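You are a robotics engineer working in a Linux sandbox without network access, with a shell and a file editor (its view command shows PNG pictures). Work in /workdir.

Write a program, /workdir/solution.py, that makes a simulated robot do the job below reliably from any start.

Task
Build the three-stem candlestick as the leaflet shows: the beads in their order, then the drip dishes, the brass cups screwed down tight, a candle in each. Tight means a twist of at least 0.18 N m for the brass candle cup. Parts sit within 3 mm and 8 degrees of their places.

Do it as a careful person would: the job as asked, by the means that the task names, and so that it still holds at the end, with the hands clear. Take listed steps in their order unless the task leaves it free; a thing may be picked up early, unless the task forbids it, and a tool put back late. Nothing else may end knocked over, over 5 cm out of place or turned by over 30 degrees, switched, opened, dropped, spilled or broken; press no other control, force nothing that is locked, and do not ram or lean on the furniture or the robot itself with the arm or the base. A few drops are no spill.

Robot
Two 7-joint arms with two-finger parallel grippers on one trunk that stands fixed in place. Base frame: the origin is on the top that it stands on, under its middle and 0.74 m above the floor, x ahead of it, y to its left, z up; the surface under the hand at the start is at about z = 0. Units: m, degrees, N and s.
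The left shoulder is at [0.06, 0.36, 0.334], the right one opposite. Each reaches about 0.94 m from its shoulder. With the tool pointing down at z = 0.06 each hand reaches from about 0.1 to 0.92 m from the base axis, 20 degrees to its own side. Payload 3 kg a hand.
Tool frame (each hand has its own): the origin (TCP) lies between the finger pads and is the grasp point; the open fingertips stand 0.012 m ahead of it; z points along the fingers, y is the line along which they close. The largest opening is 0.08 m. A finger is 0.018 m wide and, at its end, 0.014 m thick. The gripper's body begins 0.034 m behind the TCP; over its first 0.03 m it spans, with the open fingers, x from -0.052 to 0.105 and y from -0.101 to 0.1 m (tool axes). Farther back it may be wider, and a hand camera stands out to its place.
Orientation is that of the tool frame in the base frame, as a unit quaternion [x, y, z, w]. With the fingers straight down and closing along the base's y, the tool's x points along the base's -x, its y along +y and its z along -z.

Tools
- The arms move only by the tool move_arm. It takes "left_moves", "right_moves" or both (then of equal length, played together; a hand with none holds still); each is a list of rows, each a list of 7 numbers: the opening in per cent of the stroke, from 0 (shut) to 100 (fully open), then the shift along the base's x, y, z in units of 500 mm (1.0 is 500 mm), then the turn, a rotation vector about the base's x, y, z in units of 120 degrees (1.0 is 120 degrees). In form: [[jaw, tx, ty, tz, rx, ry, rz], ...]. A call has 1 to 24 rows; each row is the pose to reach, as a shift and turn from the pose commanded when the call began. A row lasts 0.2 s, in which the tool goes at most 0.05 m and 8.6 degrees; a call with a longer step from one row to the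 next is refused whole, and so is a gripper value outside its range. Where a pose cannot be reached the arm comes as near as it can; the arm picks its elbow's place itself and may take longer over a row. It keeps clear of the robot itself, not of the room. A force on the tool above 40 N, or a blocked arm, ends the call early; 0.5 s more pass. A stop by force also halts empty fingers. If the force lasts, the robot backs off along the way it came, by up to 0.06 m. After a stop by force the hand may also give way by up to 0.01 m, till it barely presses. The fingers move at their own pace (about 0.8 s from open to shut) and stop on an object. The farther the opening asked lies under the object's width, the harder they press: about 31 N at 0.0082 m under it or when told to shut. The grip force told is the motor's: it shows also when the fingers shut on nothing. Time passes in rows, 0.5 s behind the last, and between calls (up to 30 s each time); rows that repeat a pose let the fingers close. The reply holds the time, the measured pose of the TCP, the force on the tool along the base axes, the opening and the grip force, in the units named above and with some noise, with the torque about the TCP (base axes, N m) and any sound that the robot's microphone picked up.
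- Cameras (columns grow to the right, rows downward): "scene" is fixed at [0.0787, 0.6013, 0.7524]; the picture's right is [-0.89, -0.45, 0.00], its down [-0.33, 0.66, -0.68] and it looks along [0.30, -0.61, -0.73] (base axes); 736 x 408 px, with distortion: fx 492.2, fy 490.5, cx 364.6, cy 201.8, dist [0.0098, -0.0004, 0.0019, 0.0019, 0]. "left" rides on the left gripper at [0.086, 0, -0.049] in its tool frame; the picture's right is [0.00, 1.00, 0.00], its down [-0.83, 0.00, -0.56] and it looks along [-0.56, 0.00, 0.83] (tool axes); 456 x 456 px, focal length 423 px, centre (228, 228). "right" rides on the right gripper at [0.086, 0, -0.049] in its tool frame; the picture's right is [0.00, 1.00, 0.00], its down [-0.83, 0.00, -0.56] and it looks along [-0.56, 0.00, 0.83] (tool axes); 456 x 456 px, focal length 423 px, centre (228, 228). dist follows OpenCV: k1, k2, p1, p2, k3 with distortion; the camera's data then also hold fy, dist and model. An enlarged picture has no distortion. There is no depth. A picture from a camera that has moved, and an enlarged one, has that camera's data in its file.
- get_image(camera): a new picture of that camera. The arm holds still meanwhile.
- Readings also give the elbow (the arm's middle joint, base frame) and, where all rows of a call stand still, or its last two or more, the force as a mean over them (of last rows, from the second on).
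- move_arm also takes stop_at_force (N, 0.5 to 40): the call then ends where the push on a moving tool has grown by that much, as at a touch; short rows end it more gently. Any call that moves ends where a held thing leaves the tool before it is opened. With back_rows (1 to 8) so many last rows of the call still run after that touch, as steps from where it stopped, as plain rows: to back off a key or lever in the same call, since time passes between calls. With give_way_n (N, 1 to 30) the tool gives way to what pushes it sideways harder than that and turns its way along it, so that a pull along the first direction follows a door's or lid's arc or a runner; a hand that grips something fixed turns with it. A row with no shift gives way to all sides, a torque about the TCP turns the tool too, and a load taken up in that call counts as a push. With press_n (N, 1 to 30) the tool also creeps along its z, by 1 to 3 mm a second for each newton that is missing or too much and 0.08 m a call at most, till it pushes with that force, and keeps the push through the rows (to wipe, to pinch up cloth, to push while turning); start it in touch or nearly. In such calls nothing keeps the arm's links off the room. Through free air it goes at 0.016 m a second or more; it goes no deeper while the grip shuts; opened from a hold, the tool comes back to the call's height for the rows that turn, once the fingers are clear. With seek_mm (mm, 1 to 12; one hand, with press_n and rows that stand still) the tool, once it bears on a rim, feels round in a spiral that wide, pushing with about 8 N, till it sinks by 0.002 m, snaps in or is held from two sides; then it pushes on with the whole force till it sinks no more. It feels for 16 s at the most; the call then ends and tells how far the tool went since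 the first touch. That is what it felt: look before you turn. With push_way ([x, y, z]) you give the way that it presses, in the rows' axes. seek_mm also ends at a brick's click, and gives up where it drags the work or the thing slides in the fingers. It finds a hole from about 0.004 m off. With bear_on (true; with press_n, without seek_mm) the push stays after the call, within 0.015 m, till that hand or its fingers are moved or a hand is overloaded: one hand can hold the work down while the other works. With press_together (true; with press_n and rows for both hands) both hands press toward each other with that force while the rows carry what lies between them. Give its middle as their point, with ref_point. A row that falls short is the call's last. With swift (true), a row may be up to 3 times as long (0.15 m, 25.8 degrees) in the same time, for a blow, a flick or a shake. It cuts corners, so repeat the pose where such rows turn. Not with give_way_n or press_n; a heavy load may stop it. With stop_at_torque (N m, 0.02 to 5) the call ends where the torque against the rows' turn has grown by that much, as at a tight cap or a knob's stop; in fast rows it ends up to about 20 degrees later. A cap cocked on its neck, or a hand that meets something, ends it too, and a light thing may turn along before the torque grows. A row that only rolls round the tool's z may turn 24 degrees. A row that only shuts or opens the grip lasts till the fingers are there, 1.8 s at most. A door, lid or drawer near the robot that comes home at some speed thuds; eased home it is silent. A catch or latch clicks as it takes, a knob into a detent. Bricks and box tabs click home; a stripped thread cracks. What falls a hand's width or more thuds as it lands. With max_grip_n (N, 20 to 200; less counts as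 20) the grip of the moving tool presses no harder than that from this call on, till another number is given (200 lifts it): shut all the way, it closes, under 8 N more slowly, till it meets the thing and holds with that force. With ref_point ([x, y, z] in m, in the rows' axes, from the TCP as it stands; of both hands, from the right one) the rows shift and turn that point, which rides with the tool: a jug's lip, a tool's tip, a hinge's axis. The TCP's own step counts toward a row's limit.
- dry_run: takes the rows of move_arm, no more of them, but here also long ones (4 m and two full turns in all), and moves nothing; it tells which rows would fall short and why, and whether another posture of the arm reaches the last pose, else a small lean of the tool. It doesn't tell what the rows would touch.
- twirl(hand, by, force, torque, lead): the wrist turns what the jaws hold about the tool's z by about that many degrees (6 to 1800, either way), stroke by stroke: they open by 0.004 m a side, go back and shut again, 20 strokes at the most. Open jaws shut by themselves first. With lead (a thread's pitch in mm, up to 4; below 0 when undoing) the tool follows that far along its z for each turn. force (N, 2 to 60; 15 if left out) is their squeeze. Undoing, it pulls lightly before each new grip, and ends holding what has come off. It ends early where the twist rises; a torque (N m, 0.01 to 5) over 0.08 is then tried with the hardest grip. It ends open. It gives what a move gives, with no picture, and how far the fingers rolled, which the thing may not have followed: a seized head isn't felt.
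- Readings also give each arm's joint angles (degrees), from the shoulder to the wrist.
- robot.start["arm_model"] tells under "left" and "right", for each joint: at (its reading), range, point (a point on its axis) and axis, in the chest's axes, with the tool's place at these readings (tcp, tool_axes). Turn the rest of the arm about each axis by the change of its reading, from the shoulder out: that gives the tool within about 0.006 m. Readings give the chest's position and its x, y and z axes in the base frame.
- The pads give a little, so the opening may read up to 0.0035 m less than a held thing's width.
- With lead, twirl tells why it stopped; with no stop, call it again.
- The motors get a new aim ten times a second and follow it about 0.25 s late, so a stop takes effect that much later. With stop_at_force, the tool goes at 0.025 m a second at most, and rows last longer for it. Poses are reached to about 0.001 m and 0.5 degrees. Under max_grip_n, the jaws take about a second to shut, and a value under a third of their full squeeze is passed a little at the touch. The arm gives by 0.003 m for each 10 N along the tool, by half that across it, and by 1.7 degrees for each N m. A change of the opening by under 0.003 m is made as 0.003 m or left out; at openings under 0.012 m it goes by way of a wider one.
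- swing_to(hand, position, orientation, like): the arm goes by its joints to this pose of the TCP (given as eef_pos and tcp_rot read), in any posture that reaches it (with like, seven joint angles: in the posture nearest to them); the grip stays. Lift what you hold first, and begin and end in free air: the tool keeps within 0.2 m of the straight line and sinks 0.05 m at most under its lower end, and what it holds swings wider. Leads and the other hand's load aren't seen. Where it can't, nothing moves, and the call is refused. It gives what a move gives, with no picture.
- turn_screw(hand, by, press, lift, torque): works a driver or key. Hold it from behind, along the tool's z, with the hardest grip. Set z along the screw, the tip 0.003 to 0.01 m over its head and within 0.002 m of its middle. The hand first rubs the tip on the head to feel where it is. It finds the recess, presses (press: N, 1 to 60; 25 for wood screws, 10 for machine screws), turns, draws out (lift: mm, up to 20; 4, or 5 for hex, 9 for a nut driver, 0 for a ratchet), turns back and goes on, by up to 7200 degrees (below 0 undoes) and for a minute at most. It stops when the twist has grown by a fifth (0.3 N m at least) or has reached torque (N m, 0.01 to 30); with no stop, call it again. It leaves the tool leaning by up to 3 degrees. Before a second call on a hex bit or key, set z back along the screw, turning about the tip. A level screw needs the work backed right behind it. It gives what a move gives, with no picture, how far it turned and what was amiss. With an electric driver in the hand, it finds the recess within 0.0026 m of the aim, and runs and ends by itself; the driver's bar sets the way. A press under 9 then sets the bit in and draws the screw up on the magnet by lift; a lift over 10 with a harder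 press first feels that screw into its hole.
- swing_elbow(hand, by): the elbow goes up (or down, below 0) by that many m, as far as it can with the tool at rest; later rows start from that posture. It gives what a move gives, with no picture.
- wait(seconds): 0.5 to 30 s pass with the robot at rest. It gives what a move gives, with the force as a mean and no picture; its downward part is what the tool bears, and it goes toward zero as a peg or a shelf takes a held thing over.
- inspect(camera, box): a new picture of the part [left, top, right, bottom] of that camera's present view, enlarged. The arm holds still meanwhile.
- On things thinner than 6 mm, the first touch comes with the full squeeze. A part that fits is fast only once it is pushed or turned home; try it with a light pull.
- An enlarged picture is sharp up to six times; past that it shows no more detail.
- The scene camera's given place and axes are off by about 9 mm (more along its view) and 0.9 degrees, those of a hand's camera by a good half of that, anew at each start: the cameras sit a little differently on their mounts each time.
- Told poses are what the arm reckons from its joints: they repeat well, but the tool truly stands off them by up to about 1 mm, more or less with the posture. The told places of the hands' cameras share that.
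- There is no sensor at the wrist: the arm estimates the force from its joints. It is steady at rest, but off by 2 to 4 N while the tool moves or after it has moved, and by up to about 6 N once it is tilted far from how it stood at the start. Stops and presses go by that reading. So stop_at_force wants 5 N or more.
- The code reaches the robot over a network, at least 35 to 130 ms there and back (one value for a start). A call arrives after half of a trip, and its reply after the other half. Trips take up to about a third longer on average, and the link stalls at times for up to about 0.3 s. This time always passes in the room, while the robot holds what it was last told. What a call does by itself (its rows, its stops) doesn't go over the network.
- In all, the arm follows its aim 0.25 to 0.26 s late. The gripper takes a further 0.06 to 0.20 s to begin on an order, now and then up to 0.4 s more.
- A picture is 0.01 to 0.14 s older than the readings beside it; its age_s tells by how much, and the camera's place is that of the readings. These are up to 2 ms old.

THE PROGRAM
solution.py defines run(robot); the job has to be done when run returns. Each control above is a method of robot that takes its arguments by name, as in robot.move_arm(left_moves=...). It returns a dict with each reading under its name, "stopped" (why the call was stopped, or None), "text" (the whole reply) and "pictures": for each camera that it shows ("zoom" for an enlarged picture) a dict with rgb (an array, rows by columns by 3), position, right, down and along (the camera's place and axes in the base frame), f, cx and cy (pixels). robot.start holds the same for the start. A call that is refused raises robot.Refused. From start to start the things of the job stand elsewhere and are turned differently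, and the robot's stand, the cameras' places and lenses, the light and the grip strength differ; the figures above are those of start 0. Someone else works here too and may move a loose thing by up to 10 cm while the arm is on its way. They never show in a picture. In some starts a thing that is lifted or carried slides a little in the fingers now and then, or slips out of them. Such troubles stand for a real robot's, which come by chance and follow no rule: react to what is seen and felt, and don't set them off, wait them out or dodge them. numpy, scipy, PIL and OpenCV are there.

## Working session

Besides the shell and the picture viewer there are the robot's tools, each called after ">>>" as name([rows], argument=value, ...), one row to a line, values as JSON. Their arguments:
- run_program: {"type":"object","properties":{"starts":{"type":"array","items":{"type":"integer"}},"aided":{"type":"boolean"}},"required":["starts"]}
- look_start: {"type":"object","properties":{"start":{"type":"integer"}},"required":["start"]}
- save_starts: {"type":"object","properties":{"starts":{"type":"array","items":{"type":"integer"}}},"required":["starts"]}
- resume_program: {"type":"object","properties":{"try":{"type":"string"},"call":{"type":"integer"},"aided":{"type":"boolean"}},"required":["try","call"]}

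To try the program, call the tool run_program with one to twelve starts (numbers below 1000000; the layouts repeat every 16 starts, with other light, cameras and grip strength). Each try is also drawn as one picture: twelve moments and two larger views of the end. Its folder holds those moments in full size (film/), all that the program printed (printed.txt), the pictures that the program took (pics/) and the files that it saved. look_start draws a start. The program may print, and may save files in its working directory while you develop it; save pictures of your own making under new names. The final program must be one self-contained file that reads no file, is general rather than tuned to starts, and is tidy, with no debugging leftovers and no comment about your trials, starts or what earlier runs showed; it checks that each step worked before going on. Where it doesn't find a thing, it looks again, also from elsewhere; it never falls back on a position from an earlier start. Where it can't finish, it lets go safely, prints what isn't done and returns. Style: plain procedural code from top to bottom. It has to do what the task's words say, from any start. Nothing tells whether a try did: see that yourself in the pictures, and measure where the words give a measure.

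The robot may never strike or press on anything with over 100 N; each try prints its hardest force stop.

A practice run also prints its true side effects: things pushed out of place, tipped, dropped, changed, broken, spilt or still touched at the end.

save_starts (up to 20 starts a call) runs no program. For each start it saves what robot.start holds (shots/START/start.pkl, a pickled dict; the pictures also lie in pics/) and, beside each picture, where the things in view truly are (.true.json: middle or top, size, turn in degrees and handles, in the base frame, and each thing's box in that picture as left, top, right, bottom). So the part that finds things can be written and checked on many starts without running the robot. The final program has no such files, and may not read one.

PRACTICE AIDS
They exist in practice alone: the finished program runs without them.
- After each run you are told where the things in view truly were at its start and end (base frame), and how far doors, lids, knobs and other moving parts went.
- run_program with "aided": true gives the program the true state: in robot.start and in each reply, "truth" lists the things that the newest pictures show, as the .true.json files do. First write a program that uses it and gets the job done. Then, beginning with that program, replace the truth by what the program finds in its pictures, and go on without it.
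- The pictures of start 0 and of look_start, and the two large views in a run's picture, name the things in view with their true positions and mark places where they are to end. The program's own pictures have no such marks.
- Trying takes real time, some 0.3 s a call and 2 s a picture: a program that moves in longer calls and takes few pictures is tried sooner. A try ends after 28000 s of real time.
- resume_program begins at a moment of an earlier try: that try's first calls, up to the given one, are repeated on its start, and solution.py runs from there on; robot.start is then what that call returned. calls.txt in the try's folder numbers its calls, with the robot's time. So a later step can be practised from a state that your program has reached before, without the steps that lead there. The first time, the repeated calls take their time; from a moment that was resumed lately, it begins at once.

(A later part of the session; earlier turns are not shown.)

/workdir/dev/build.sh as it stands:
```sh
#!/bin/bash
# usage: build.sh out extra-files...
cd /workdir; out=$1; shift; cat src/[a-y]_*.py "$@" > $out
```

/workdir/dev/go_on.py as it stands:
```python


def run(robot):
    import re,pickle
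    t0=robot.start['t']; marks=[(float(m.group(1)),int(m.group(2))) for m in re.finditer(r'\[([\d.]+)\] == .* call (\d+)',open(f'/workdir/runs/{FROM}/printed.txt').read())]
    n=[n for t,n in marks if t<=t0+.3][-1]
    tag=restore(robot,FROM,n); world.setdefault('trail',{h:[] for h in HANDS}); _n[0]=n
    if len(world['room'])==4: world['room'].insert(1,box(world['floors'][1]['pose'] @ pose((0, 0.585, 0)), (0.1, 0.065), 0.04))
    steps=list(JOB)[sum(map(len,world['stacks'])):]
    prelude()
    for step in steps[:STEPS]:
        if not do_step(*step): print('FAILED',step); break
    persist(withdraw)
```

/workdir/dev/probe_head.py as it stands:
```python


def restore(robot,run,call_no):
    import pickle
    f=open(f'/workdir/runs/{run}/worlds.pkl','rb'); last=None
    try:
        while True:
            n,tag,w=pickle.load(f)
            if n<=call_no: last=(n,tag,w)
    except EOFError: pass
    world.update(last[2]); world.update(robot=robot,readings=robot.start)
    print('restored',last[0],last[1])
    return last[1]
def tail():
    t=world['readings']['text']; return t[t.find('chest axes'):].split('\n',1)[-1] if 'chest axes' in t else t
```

```bash
cd /workdir && ls && wc -l src/*.py && cat dev/u12.py && cat dev/resume.sh
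```

```text
dev
pics
runs
shots
solution.py
src
start0
view
   25 src/a_head.py
   19 src/b_const.py
   47 src/b_kinds.py
  145 src/c_geom.py
  144 src/d_coll.py
   41 src/d_stand.py
  181 src/e_move.py
  103 src/f_view.py
  123 src/g_fit.py
  163 src/h_find.py
  217 src/i_parts.py
  244 src/j_plan.py
  235 src/k_act.py
  162 src/l_job.py
 1849 total
exec(open('/workdir/dev/off.py').read())
def fix():
    world.setdefault('trail',{h:[] for h in HANDS}); world['tried']={h:[] for h in HANDS}
    if len(world['room'])==4: world['room'].insert(1,box(world['floors'][1]['pose'] @ pose((0, 0.585, 0)), (0.1, 0.065), 0.04))
def show(p,pl):
    T=pl['picks'][0][1]; g=pl['goals'][0][1]@pl['grip']
    print('  ',p['kind'],p['centre'],pl['hand'],'tcp',T[:3,3],'lean',round(lean_of(T)),'yaw',round(bearing(T[:3,0])),'cost',round(pl['cost'],1),'pick',round(pl['picks'][0][0],1),np.degrees(pl['picks'][0][2]).round(0),'->',g[:3,3],g[:3,2],flush=True)
    return g
if __name__=='__main__':
  for run,c,name,stem in(('038_start45',840,'cup',1),('038_start40',751,'dish',1)):
    load(run,c); fix()
    for k in range(4):
        t=time.time(); p,pl=next_move(name,stem); g=show(p,pl); print('    ',round(time.time()-t),'s')
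        if 'stem' in pl: break
        p.update(centre=g[:3,3],axis=g[:3,2],sure=True); settle(p)
        if g[2,2]>.8: p.update(axis=UP,centre=g[:3,3]*(1,1,0)+UP*(floor_at(g[:3,3])+KINDS[p['kind']]['height']/2))
#!/bin/bash
# resume.sh run time steps [prelude.py] : builds solution.py to go on from the dump at that time; prints the call number
cd /workdir; printf "\nFROM='$1'; STEPS=$3\ndef prelude(): pass\n" > /tmp/from.py
dev/build.sh solution.py dev/note.py dev/live.py dev/probe_head.py /tmp/from.py $4 dev/go_on.py
awk -v t=$2 '$2<=t+0.25 {l=$0} END {print l}' runs/$1/calls.txt
```

```bash
cd /workdir && cat src/a_*.py src/b_*.py src/c_*.py
```

```text
"""Build the three-stem candlestick: beads, drip dishes, screwed-on cups, candles.

The hand cameras are calibrated and the table is surveyed.  Every part is then
measured by fitting its shape to enlarged pictures, stood upright if need be,
put on its stem and checked.  Lengths are in metres; poses are 4 x 4 matrices
in the base frame.
"""
import heapq

import cv2
import numpy as np
from scipy.optimize import least_squares
from scipy.spatial.transform import Rotation

HANDS = ("left", "right")
OTHER = {"left": "right", "right": "left"}
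UP = np.array([0.0, 0.0, 1.0])
MM = 0.001

world = {}  # the robot, its last readings and all that has been measured


class Setback(Exception):
    """A step did not work out; the scene has to be looked at afresh."""


FULL_OPENING = 0.08
FAR_ENOUGH = 0.03   # gaps beyond this count as free
SWING_ROOM = 0.02   # room kept while the arm swings
READY = (0, -35, 0, 135, 0, 80, 0)    # joint angles, degrees
PARKED = (0, -80, 0, 120, 0, 80, 0)
CAMERA_MOUNT = np.array([[0, -0.829, -0.5592, 0.086], [1, 0, 0, 0], [0, -0.5592, 0.829, -0.049], [0, 0, 0, 1]])

BOARD_HALF = (0.14, 0.32, 0.012)
LEAFLET_HALF_WIDTH = 0.21
STAND_HALF = (0.04, 0.118, 0.042)
TIPS = np.array([(0, -0.09, 0.122), (0, 0, 0.14), (0, 0.09, 0.122)])  # the stems' tops, from the stand's middle
RACK_REACH, RACK_TOP = 0.033, 0.033  # the candles' rack, round each candle
PITCH = 0.00125     # of the stems' thread
THREAD_LENGTH = 0.005
SEATED = 0.0025     # a part is home within this of its seat
HANDLING_GRIP = 25  # N
TIGHT = 0.25        # N m, with a margin over what is asked
MOST_MOVES, MOST_SETBACKS = 24, 8  # in one step


def kind(colour, outline, circles, rounding=1, either_way=False, shown_from=-100):
    """A round part: its outline (radius, height) and the circles on it that show, in mm from its middle.

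    A circle is (radius, height, end it is seen from, least cosine between that end and the line of sight).
    """
    if either_way:
        top = outline[-1][1]
        circles = circles + [(6.2, top, 1, 0.25), (4.7, top - 1.5, 1, 0.6)]
        circles += [(r, -z, -end, least) for r, z, end, least in circles]
        outline = [(r, -z) for r, z in outline[::-1] if z] + outline
    outline, circles = np.array(outline) * MM, np.reshape(circles, (-1, 4)) * (MM, MM, 1, 1)
    return {"outline": outline, "circles": circles, "colour": colour, "either way": either_way,
            "radius": outline[:, 0].max(), "height": np.ptp(outline[:, 1]), "rounding": rounding * MM,
            "shown from": shown_from * MM}


KINDS = {
    "green": kind("green", [(18, 0), (17.9, 5), (16.5, 11.5), (13.2, 17)], [(13.3, 17, 1, 0.1)], 5, True),
    "blue": kind("blue", [(20.9, 0), (20.2, 4), (18.6, 8), (15.6, 12), (10.6, 16)], [], 12, True),
    "purple": kind("purple", [(22, 0), (21.5, 4.2), (12.1, 16)], [(12.1, 16, 1, 0.1)], 12, True),
    "yellow": kind("yellow", [(15, 0), (15, 13), (13, 15)], [(13.4, 15, 1, 0.1)], 2, True),
    "orange": kind("orange", [(25, 0), (24.5, 4.6), (21, 8.6), (16, 11)], [], 8, True),
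    "dish": kind("white", [(17.5, -8), (22.5, -5), (27, -0.6), (27, 8)],
                 [(27, 8, 1, 0.1), (24, 8, 1, 0.1), (4.5, -3.2, 1, 0.55), (5.5, -8, -1, 0.2)], 2),
    "cup": kind("yellow", [(13, -17), (13.4, -16), (13.4, 15.5), (12.9, 17)],
                [(11.5, 17, 1, 0.15), (12.9, 17, 1, 0.15), (5, -17, -1, 0.2), (13, -17, -1, 0.15)]),
    "candle": kind("red", [(9.8, -41), (9.8, 28), (7.8, 35), (2.5, 41)], [], 2, shown_from=-17),
    "tip": kind("yellow", [(4, -19.7), (4, -1), (3, 0)], [(3, 0, 1, 0.1)]),
}

# Typical colours as (log red/green, log blue/green).
COLOURS = {
    "green": [(-0.24, -0.3)], "blue": [(-0.24, 0.36)], "purple": [(0.38, 0.34)], "red": [(1.1, -0.17)],
    "orange": [(0.55, -0.72), (0.8, -1.05)], "yellow": [(0.08, -0.68), (0.22, -0.95), (0.42, -1.4)],
    "plain": [(0.0, -0.03), (0.1, -0.2), (0.17, -0.32), (0.32, -0.2), (0.29, -0.47)],
}

# The leaflet's steps, as (part, stem).
JOB = [("green", 0), ("green", 2), ("purple", 1), ("blue", 0), ("blue", 2), ("yellow", 1), ("orange", 1)]
JOB += [(name, stem) for name in ("dish", "cup", "candle") for stem in (0, 2, 1)]
SUNK = {"dish": 0.010, "cup": 0.020}  # how far the next part reaches down into these
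RESTING_TILTS = {"candle": (90,), "cup": (75, 90, 105), "yellow": (75, 90), "dish": (20, 40, 65, 90, 130, 155)}
GRIP_ABOVE_MIDDLE = {"dish": 0.004, "cup": 0.006, "candle": 0.016}
GRIP_LEEWAY = {"cup": 0.017, "yellow": 0.012}  # how far from their middles these straight parts can be held
RIGHTS_ITSELF = {"dish": 86, "candle": 1}  # from tilts under this, in degrees, a part drops upright

# ------------------------------------------------------------------ geometry

def unit(v):
    v = np.asarray(v, float)
    return v / np.maximum(np.linalg.norm(v, axis=-1, keepdims=True), 1e-12)


def angle_between(a, b):
    return np.degrees(np.arccos(np.clip(np.sum(unit(a) * unit(b), -1), -1, 1)))


def bearing(direction):
    return np.degrees(np.arctan2(direction[1], direction[0]))


def pose(position=(0, 0, 0), rotation=np.eye(3)):
    T = np.eye(4)
    T[:3, :3], T[:3, 3] = rotation, position
    return T


def turn(axis, degrees):
    return Rotation.from_rotvec(unit(axis) * np.radians(degrees)).as_matrix()


def shifted(T, shift):
    T = np.array(T)
    T[..., :3, 3] += shift
    return T


def backed(T, distance):
    """The tool pose drawn back along its own fingers."""
    return shifted(T, -distance * T[..., :3, 2])


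def raised(T, distance):
    return shifted(T, distance * UP)


def apply(T, points):
    return points @ np.swapaxes(T[..., :3, :3], -1, -2) + T[..., None, :3, 3]


def upright_to(axis):
    """The least rotation that takes z to the axis."""
    hinge = np.cross(UP, axis)
    return turn(hinge if np.linalg.norm(hinge) > 1e-9 else (1, 0, 0), angle_between(UP, axis))


def tool_rotation(yaw, lean=0.0):
    """Fingers down, turned by yaw; a positive lean raises the camera's side."""
    return turn(UP, yaw) @ turn((0, 1, 0), lean) @ np.diag([-1.0, 1.0, -1.0])


def lean_of(T):
    return np.degrees(np.arctan2(T[2, 0], -T[2, 2]))


# ---------------------------------------------------------------- kinematics

def read_arm(start, hand):
    model = start["arm_model"][hand]
    chest = pose(start["chest position"], np.array(start["chest axes"]).T)
    tool = pose(model["tcp"], Rotation.from_matrix(np.array(model["tool_axes"]).T).as_matrix())
    return {"at": np.radians(model["at"]), "range": np.radians(model["range"]),
            "point": apply(chest, np.array(model["point"])),
            "axis": unit(np.array(model["axis"]) @ chest[:3, :3].T), "tool": chest @ tool}


def forward(hand, postures):
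    """Tool poses, joint points and joint axes for a batch of postures."""
    arm = world["arms"][hand]
    postures = np.atleast_2d(postures)
    T = np.tile(np.eye(4), (len(postures), 1, 1))
    points, axes = [], []
    for j in range(7):
        points.append(T[:, :3, :3] @ arm["point"][j] + T[:, :3, 3])
        axes.append(T[:, :3, :3] @ arm["axis"][j])
        K = np.cross(np.eye(3), arm["axis"][j])
        by = (postures[:, j] - arm["at"][j])[:, None, None]
        T[:, :3, :3] = T[:, :3, :3] @ (np.eye(3) + np.sin(by) * K + (1 - np.cos(by)) * (K @ K))
        T[:, :3, 3] = points[-1] - T[:, :3, :3] @ arm["point"][j]
    return T @ arm["tool"], np.stack(points, 1), np.stack(axes, 1)


def strain(hand, postures):
    """How awkward the postures are (near a limit, elbow or wrist twisted), with its gradient."""
    low, high = world["arms"][hand]["range"].T
    near_low, near_high = np.exp((low - postures) / 0.12), np.exp((postures - high) / 0.12)
    twist = np.array([0.02, 0.03, 0.15, 0.0, 0.08, 0.0, 0.0])
    cost = (near_low + near_high + twist * postures ** 2).sum(-1)
    return cost, (near_high - near_low) / 0.12 + 2 * twist * postures


def jacobian(T, points, axes):
    """How the tool shifts and turns with each joint; a radian counts as 0.3 m."""
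    return np.concatenate([np.cross(axes, T[:, None, :3, 3] - points), 0.3 * axes], 2)


def clumsiness(hand, postures):
    """A cost for postures in which some small move of the tool takes a large one of the joints."""
    least = np.linalg.svd(jacobian(*forward(hand, postures)), compute_uv=False)[:, -1]
    return 7 * np.clip(1 - least / 0.055, 0, None) ** 2


def inverse(hand, poses, postures, relax=0):
    """Postures for the poses, from the given ones; the first `relax` steps also ease the strain."""
    low, high = world["arms"][hand]["range"].T
    q = np.array(postures, float)
    for step in range(relax + 14):
        T, points, axes = forward(hand, q)
        twist = Rotation.from_matrix(poses[:, :3, :3] @ np.swapaxes(T[:, :3, :3], 1, 2)).as_rotvec()
        error = np.hstack([poses[:, :3, 3] - T[:, :3, 3], 0.3 * twist])
        J = jacobian(T, points, axes)
        ease = np.clip(-0.5 * strain(hand, q)[1], -0.15, 0.15) * (step < relax)
        wanted = error[..., None] - np.swapaxes(J, 1, 2) @ ease[..., None]
        change = ease + (J @ np.linalg.solve(np.swapaxes(J, 1, 2) @ J + 3e-4 * np.eye(6), wanted))[..., 0]
        change /= np.maximum(1, np.abs(change).max(1, keepdims=True) / 0.4)
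        q = np.clip(q + change, low + 0.04, high - 0.04)
        if step >= relax and np.abs(error).max() < 0.1 * MM:
            break
    return q, np.linalg.norm(error, axis=1) < 0.5 * MM


def first_guesses(hand, poses):
    """Several starting postures for each pose: the elbow to either side, the wrist roughly rolled."""
    arm = world["arms"][hand]
    out = poses[:, :3, 3] - 0.2 * poses[:, :3, 2] - arm["point"][0]
    toward = np.radians(bearing(out.T)) * arm["axis"][0, 2]
    far = np.clip((np.hypot(out[:, 0], out[:, 1]) - 0.3) / 0.45, 0, 1)
    guesses = []
    for elbow, wrist in ((0, 0), (0.8, 0), (-0.8, 0), (0, 1.5), (0, -1.5)):
        q = np.zeros((len(poses), 7))
        q[:, 0], q[:, 2], q[:, 4] = toward - elbow, elbow, wrist
        q[:, 1], q[:, 3], q[:, 5] = -0.1 + far, 2.7 - 1.5 * far, 0.8
        T, _, axes = forward(hand, q)
        has, wants = T[:, :3, 1], poses[:, :3, 1]
        roll = np.arctan2(np.sum(np.cross(has, wants) * axes[:, 6], 1), np.sum(has * wants, 1))
        middle = arm["range"][6].mean()
        q[:, 6] = (roll - middle + np.pi) % (2 * np.pi) - np.pi + middle
        guesses.append(q)
    return np.stack(guesses, 1)
```

```bash
cd /workdir && cat src/d_*.py src/e_*.py
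```

```text
# ---------------------------------------------------------------- collisions

def box(T, half, rounding=0.0):
    return {"pose": T, "half": np.array(half, float) - rounding, "rounding": rounding}


def cylinder(centre, axis, radius, half_length, rounding=0.0):
    return box(pose(centre, upright_to(axis)), (radius, half_length), rounding)


def capsule(a, b, radius):
    a, b = np.asarray(a, float), np.asarray(b, float)
    return cylinder((a + b) / 2, b - a, radius, np.linalg.norm(b - a) / 2 + radius, radius)


def distance_to(shape, points):
    local = np.abs((points - shape["pose"][:3, 3]) @ shape["pose"][:3, :3])
    if len(shape["half"]) == 2:
        local = np.stack([np.hypot(local[..., 0], local[..., 1]), local[..., 2]], -1)
    over = local - shape["half"]
    outside = np.sqrt(np.sum(np.maximum(over, 0) ** 2, -1))
    return outside + np.minimum(over.max(-1), 0) - shape["rounding"]


def clearance(balls, shapes):
    """The least gap, up to FAR_ENOUGH, between each set of balls (x, y, z, radius) and the shapes."""
    centres = balls[..., :3].mean(1)
    spread = (np.linalg.norm(balls[..., :3] - centres[:, None], axis=-1) + balls[..., 3]).max(1)
    gaps = np.full(len(balls), FAR_ENOUGH)
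    for shape in shapes:
        near = np.flatnonzero(distance_to(shape, centres) - spread < gaps)
        if len(near):
            gap = distance_to(shape, balls[near, :, :3]) - balls[near, :, 3]
            gaps[near] = np.minimum(gaps[near], gap.min(1))
    return gaps


def box_skin(low, high, step, margin):
    """Balls all over the faces of a box."""
    ticks = [np.linspace(a, b, int(np.ceil((b - a) / step)) + 1) for a, b in zip(low, high)]
    grid = np.stack(np.meshgrid(*ticks), -1).reshape(-1, 3)
    skin = grid[(np.isclose(grid, low) | np.isclose(grid, high)).any(1)]
    return np.column_stack([skin, np.full(len(skin), margin)])


def gripper_balls(opening):
    """The fingers and the gripper's body, in the tool frame, as separate sets of balls."""
    finger = box_skin((-0.009, 0, -0.034), (0.009, 0.014, 0.012), 0.008, 0.001)
    finger[:, 1] += opening / 2 + np.clip(-finger[:, 2] - 0.004, 0, 0.03) * 0.45 * (finger[:, 1] > 0)
    camera = box_skin((-0.014, -0.015, -0.028), (0.014, 0.015, 0.002), 0.015, 0.004)
    camera[:, :3] = apply(CAMERA_MOUNT @ pose(rotation=turn(UP, 90)), camera[:, :3]) + (0.0, 0, -0.004)
    return [np.vstack([finger, finger * (1, -1, 1, 1)]),
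            box_skin((-0.018, -0.1, -0.06), (0.018, 0.1, -0.035), 0.013, 0.005),
            np.vstack([camera, box_skin((-0.052, -0.018, -0.082), (-0.03, 0.018, -0.044), 0.013, 0.004),
                       [(x, 0, -0.1 + 0.33 * (x - 0.03), 0.012) for x in (0.04, 0.055, 0.07)]]),
            np.array([(0, y, z, 0.032) for y in np.linspace(-0.08, 0.08, 7) for z in (-0.08, -0.115)]
                     + [(0, 0, z, 0.055) for z in (-0.145, -0.18, -0.215, -0.25)])]


def part_balls(name, grip):
    """A held part in the tool frame; grip is its pose there."""
    ring = np.radians(np.arange(0, 360, 30))
    skin = np.array([(r * np.cos(a), r * np.sin(a), z) for r, z in KINDS[name]["outline"] for a in ring])
    return np.column_stack([apply(grip, skin), np.zeros(len(skin))])


def tool_clearance(poses, ball_sets, shapes):
    gaps = np.full(len(poses), FAR_ENOUGH)
    for balls in ball_sets:
        free = np.flatnonzero(gaps > -0.002)
        radii = np.broadcast_to(balls[:, 3:], (len(free), len(balls), 1))
        placed = np.concatenate([apply(poses[free], balls[:, :3]), radii], 2)
        gaps[free] = np.minimum(gaps[free], clearance(placed, shapes))
    return gaps


def link_balls(hand, postures):
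    """The arm from above the shoulder to the wrist."""
    _, point, axis = forward(hand, postures)
    along = unit(np.sum((point[:, 4] - point[:, 3]) * axis[:, 4], 1, keepdims=True) * axis[:, 4])
    balls = [(point[:, 1] + t * (point[:, 2] - point[:, 1]), 0.07) for t in (0.7, 0.9)]
    balls += [(point[:, 3] + side * axis[:, 3], 0.07) for side in (-0.05, 0.05)]
    balls += [(point[:, 4] - back * along, 0.07) for back in (0.32, 0.25)]
    balls += [(point[:, 4] - back * along + side * axis[:, 5], radius)
              for back in (0.17, 0.09, 0.0) for side, radius in ((0.0, 0.062), (0.07, 0.06))]
    return np.stack([np.column_stack([c, np.full(len(c), r)]) for c, r in balls], 1)


def robot_shapes(hand, other_parked=False):
    """What the hand has to keep clear of on the robot itself: mast, head, both pedestals, the other arm."""
    shapes = [capsule((0.012, 0, 0.1), (-0.19, 0, 1.0), 0.04), box(pose((-0.03, 0, 0.06)), (0.11, 0.048, 0.065), 0.02),
              box(pose((-0.12, 0, 0.98)), (0.22, 0.15, 0.17))]
    for side in HANDS:
        shoulder = world["arms"][side]["point"][0]
        foot = shoulder * (1, 1, 0)
        shapes += [capsule(foot, shoulder, 0.075), capsule(foot + (-0.09, 0, 0.04), foot + (-0.02, 0, 0.04), 0.08),
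                   box(pose(foot + (-0.07, 0, 0)), (0.085, 0.096, 0.025), 0.015)]
    T, point, axis = (v[0] for v in forward(OTHER[hand], np.radians(PARKED) if other_parked else posture(OTHER[hand])))
    shapes += [capsule(point[1] - 0.06 * axis[1], point[1] + 0.06 * axis[1], 0.08),
               capsule(point[1], point[2], 0.085), capsule(point[3], point[4], 0.11),
               capsule(point[4], T[:3, 3] - 0.07 * T[:3, 2], 0.13)]
    return shapes


def hand_clearance(poses, ball_sets, shapes):
    """As tool_clearance, but also minding the zones about the pedestals from which the robot bars its grippers."""
    shoulders = [arm["point"][0] for arm in world["arms"].values()]
    zones = [capsule(shoulder * (1, 1, 0), shoulder, 0.101) for shoulder in shoulders]
    return np.minimum(tool_clearance(poses, ball_sets, shapes), tool_clearance(poses, ball_sets[:3], zones))


def part_shape(part):
    shape = KINDS[part["kind"]]
    return cylinder(part["centre"], part["axis"], shape["radius"], shape["height"] / 2, shape["rounding"])


def things(without_part=None, without_stem=None):
    """What stands and lies about on the table and the board."""
    parts = [part_shape(part) for part in world["parts"] if part is not without_part]
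    return world["room"] + world["rack"] + stand_shapes(without_stem) + parts


def obstacles(hand, without_part=None):
    return robot_shapes(hand) + world["floors"] + things(without_part)


def postures_for(hand, stages, shapes):
    """For each series of poses, the easiest posture to begin it in, and its strain (infinite where none is clear)."""
    guesses = first_guesses(hand, stages[0])
    first = np.hstack([inverse(hand, np.repeat(stages[0], guesses.shape[1], 0), guesses.reshape(-1, 7), relax)[0]
                       .reshape(guesses.shape) for relax in (26, 2)])
    series, count = first.shape[:2]
    first, cost = first.reshape(-1, 7), np.zeros(series * count)
    for poses in stages:
        alive = np.flatnonzero(np.isfinite(cost))
        if len(alive):
            q, reached = inverse(hand, poses[alive // count], first[alive])
            gaps = clearance(link_balls(hand, q), shapes)
            here = strain(hand, q)[0] + clumsiness(hand, q) + 30 * (FAR_ENOUGH - gaps)
            cost[alive] = np.maximum(cost[alive], np.where(reached & (gaps > -0.008), here, np.inf))
    best = cost.reshape(-1, count).argmin(1) + count * np.arange(series)
    return first[best], cost[best]



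# ----------------------------------------------------------------- the stand

def stack_top(names):
    """The height at which the next part rests on a stack of these."""
    return STAND_HALF[2] + sum(KINDS[name]["height"] - SUNK.get(name, 0) for name in names)


def on_stem(stem, height):
    return apply(world["stand"], TIPS * (1, 1, 0))[stem] + height * UP


def seat(name, stem):
    """Where the middle of that part comes to be when it is the next on the stem."""
    return on_stem(stem, stack_top(world["stacks"][stem]) + KINDS[name]["height"] / 2)


def crown(stem):
    """The topmost thing of a stem: its kind, its height, and from where up it shows."""
    stack = world["stacks"][stem]
    if stack and stack[-1] in ("cup", "candle"):
        return stack[-1], stack_top(stack[:-1]) + KINDS[stack[-1]]["height"] / 2, None
    return "tip", TIPS[stem, 2], stack_top(stack) - TIPS[stem, 2] + 0.002


def stand_base():
    return box(world["stand"], STAND_HALF)


def stand_shapes(without_stem=None):
    if world["stand"] is None:
        return []
    shapes = [stand_base()]
    for stem, stack in enumerate(world["stacks"]):
        if stem != without_stem:
            shapes.append(capsule(on_stem(stem, 0), on_stem(stem, TIPS[stem, 2] - 0.004), 0.006))
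        for level, name in enumerate(stack):
            centre = on_stem(stem, stack_top(stack[:level]) + KINDS[name]["height"] / 2)
            shapes.append(part_shape({"kind": name, "centre": centre, "axis": UP}))
    return shapes

# -------------------------------------------------------------------- motion

def call(control, **arguments):
    """Use a control of the robot and keep its readings."""
    reply = getattr(world["robot"], control)(**arguments)
    if "t" in reply:
        world["readings"] = reply
    return reply


def tool_pose(hand):
    readings = world["readings"]
    return pose(readings[hand + "_eef_pos"], Rotation.from_quat(readings[hand + "_tcp_rot"]).as_matrix())


def posture(hand):
    return np.radians(world["readings"][hand + "_joint angles"])


def grip_width(hand):
    return world["readings"][hand + "_grip_width"]


def rows_through(hand, poses):
    now = tool_pose(hand)
    jaw = 100 * world["opening"][hand] / FULL_OPENING
    twists = Rotation.from_matrix(poses[:, :3, :3] @ now[:3, :3].T).as_rotvec(degrees=True)
    rows = np.column_stack([np.full(len(poses), jaw), (poses[:, :3, 3] - now[:3, 3]) / 0.5, twists / 120])
    return {hand + "_moves": rows.tolist()}


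def move(hand, poses, **options):
    """Take the tool through the poses, one a row; tell why the move stopped, if it did."""
    try:
        return call("move_arm", **rows_through(hand, poses), **options)["stopped"]
    except world["robot"].Refused as refusal:
        raise Setback(f"a move of the {hand} arm was refused: {refusal}") from None


def is_at(hand, T, within=0.0035):
    return np.linalg.norm((tool_pose(hand) - T)[:3, 3]) < within


def line(start, end, step):
    shift = end[:3, 3] - start[:3, 3]
    twist = Rotation.from_matrix(end[:3, :3] @ start[:3, :3].T).as_rotvec()
    count = int(np.clip(np.ceil(max(np.linalg.norm(shift) / step, np.linalg.norm(twist) / 0.1)), 1, 24))
    return np.array([pose(start[:3, 3] + t * shift, Rotation.from_rotvec(t * twist).as_matrix() @ start[:3, :3])
                     for t in np.arange(1, count + 1) / count])


def slide(hand, T, step=0.02, **options):
    return move(hand, line(tool_pose(hand), T, step), **options)


def set_jaws(hand, opening, **options):
    world["opening"][hand] = float(np.clip(opening, 0, FULL_OPENING))
    slide(hand, tool_pose(hand), **options)


def carried_balls(hand):
    held = world["held"]
    load = [part_balls(held["part"]["kind"], held["grip"])] if held and held["hand"] == hand else []
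    return gripper_balls(grip_width(hand)) + load


def path_gaps(hand, start, end, shapes):
    """Tool places, and the gaps of hand and of arm to the shapes, while the joints go straight from start to end."""
    t = np.linspace(0, 1, 4 + int(np.abs(end - start).sum() / 0.06))
    path = start + t[:, None] * (end - start)
    T = forward(hand, path)[0]
    gaps = hand_clearance(T, carried_balls(hand), shapes), clearance(link_balls(hand, path), shapes)
    return T[:, :3, 3], np.column_stack(gaps)


def leg_is_clear(leg, route_ends, room):
    """A way may be as narrow as the ends of the whole route are, but has to widen away from them."""
    places, gaps = leg
    needed = np.min([gap[0] + 0.1 * np.linalg.norm(places - place[0], axis=1)[:, None] for place, gap in route_ends], 0)
    return (gaps >= np.minimum(needed - 0.002, room)).all()


def waypoints(hand, start, goal):
    """Postures to travel by: the latest ones, some about both ends and the middle, and some drawn in to the shoulder."""
    ends = np.array([start, (start + goal) / 2, goal])
    poses = forward(hand, ends)[0]
    outward = unit((poses[:, :3, 3] - world["arms"][hand]["point"][0]) * (1, 1, 0))
    offsets = [raised(poses, rise) for rise in (0.03, 0.07, 0.13, 0.22)] + [backed(poses, 0.08)]
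    offsets += [shifted(poses, by * (way + UP)) for way in (outward, (1.5, 0, 0)) for by in (0.04, 0.1)]
    clear_of_ends, reached = inverse(hand, np.concatenate(offsets), np.tile(ends, (len(offsets), 1)))
    drawn_in = [(q[0] + q[2], lift, 0, elbow, 0, np.radians(180) - lift - elbow, q[6])
                for q in ends for lift, elbow in np.radians([(-35, 135), (-25, 155), (-5, 140)])]
    return np.vstack([start, goal, *world["trail"][hand][-5:], clear_of_ends[reached], drawn_in])


def find_route(hand, goal, shapes, room):
    """The quickest chain of postures that leads to the goal with that much room, or None."""
    nodes = waypoints(hand, posture(hand), goal)
    places = forward(hand, nodes)[0][:, :3, 3]
    seconds = 0.8 + np.degrees(np.abs(nodes[:, None] - nodes)).max(2) / 42 + 4 * np.linalg.norm(places[:, None] - places, axis=2)
    ends = [path_gaps(hand, q, q, shapes) for q in nodes[:2]]
    settled = {i for i, q in enumerate(nodes) if i > 1 and not leg_is_clear(path_gaps(hand, q, q, shapes), ends, room)}
    queue = [(0, 0, [0])]
    while queue:
        _, spent, chain = heapq.heappop(queue)
        last = chain[-1]
        if last in settled or (last and not leg_is_clear(path_gaps(hand, *nodes[chain[-2:]], shapes), ends, room)):
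            continue
        if last == 1:
            return list(nodes[chain[1:]])
        settled.add(last)
        for other in set(range(len(nodes))) - settled:
            cost = spent + seconds[last, other]
            heapq.heappush(queue, (cost + (other != 1) * seconds[other, 1], cost, chain + [other]))
    return None


def swing(hand, q):
    T = forward(hand, q)[0][0]
    return call("swing_to", hand=hand, position=T[:3, 3].tolist(), like=np.degrees(q).tolist(),
                orientation=Rotation.from_matrix(T[:3, :3]).as_quat().tolist())["stopped"]


def follow(hand, q):
    """Lead the tool, row by row, the way it would go if the joints went straight to the posture."""
    start = posture(hand)
    path = forward(hand, start + np.linspace(0, 1, 200)[:, None] * (q - start))[0]
    shifts = np.linalg.norm(np.diff(path[:, :3, 3], axis=0), axis=1)
    twists = Rotation.from_matrix(path[1:, :3, :3] @ np.swapaxes(path[:-1, :3, :3], 1, 2)).magnitude()
    progress = np.cumsum(np.maximum(shifts / 0.035, np.degrees(twists) / 6))
    marks = np.linspace(0, progress[-1], int(progress[-1]) + 2)[1:]
    path = path[1 + np.minimum(np.searchsorted(progress, marks), len(progress) - 1)]
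    for first in range(0, len(path), 24):
        rows = path[first:first + 24]
        stopped = move(hand, rows)
        if stopped or not is_at(hand, rows[-1], 0.02):
            return stopped or "it fell short"
    elbow_now, elbow_wanted = forward(hand, [posture(hand), q])[1][:, 3, 2]
    if elbow_wanted - elbow_now > 0.03:
        call("swing_elbow", hand=hand, by=elbow_wanted - elbow_now)
    return None


def go_leg(hand, q):
    """Swing where the joints' way is roomy and plain; close to the robot itself, or leaning back, use rows."""
    places, gaps = path_gaps(hand, posture(hand), q, robot_shapes(hand))
    astray = np.linalg.norm(np.cross(places - places[0], unit(places[-1] - places[0])), axis=1).max()
    sinks = places[[0, -1], 2].min() - places[:, 2].min()
    if gaps.min() >= FAR_ENOUGH and astray < 0.16 and sinks < 0.04 and places[:, 2].max() < 0.55:
        try:
            return swing(hand, q)
        except world["robot"].Refused:
            pass
    return follow(hand, q)


def travel(hand, goal):
    """Bring the arm to a posture through free air; tell whether it got there."""
    held = world["held"]
    shapes = obstacles(hand, held and held["part"])
    route = find_route(hand, goal, shapes, SWING_ROOM) or find_route(hand, goal, shapes, SWING_ROOM / 2.5)
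    for q in route or []:
        world["trail"][hand].append(posture(hand))
        stopped = go_leg(hand, q)
        if stopped:
            raise Setback(f"the {hand} arm was stopped on its way: {stopped}")
    return route is not None


def take_turn(hand):
    """Lean the other arm back, out of this one's way, and bring this one forward."""
    for side, wanted in ((OTHER[hand], PARKED), (hand, READY)):
        if (tool_pose(side)[2, 3] > 0.55) != (wanted is PARKED):
            for stage in (READY, wanted):
                q = np.radians(stage)
                q[6] = np.clip(posture(side)[6], -2, 0.5)
                if np.abs(q - posture(side)).max() > 0.1 and not travel(side, q):
                    raise Setback(f"the {side} arm found no way")
    world["working hand"] = hand
```

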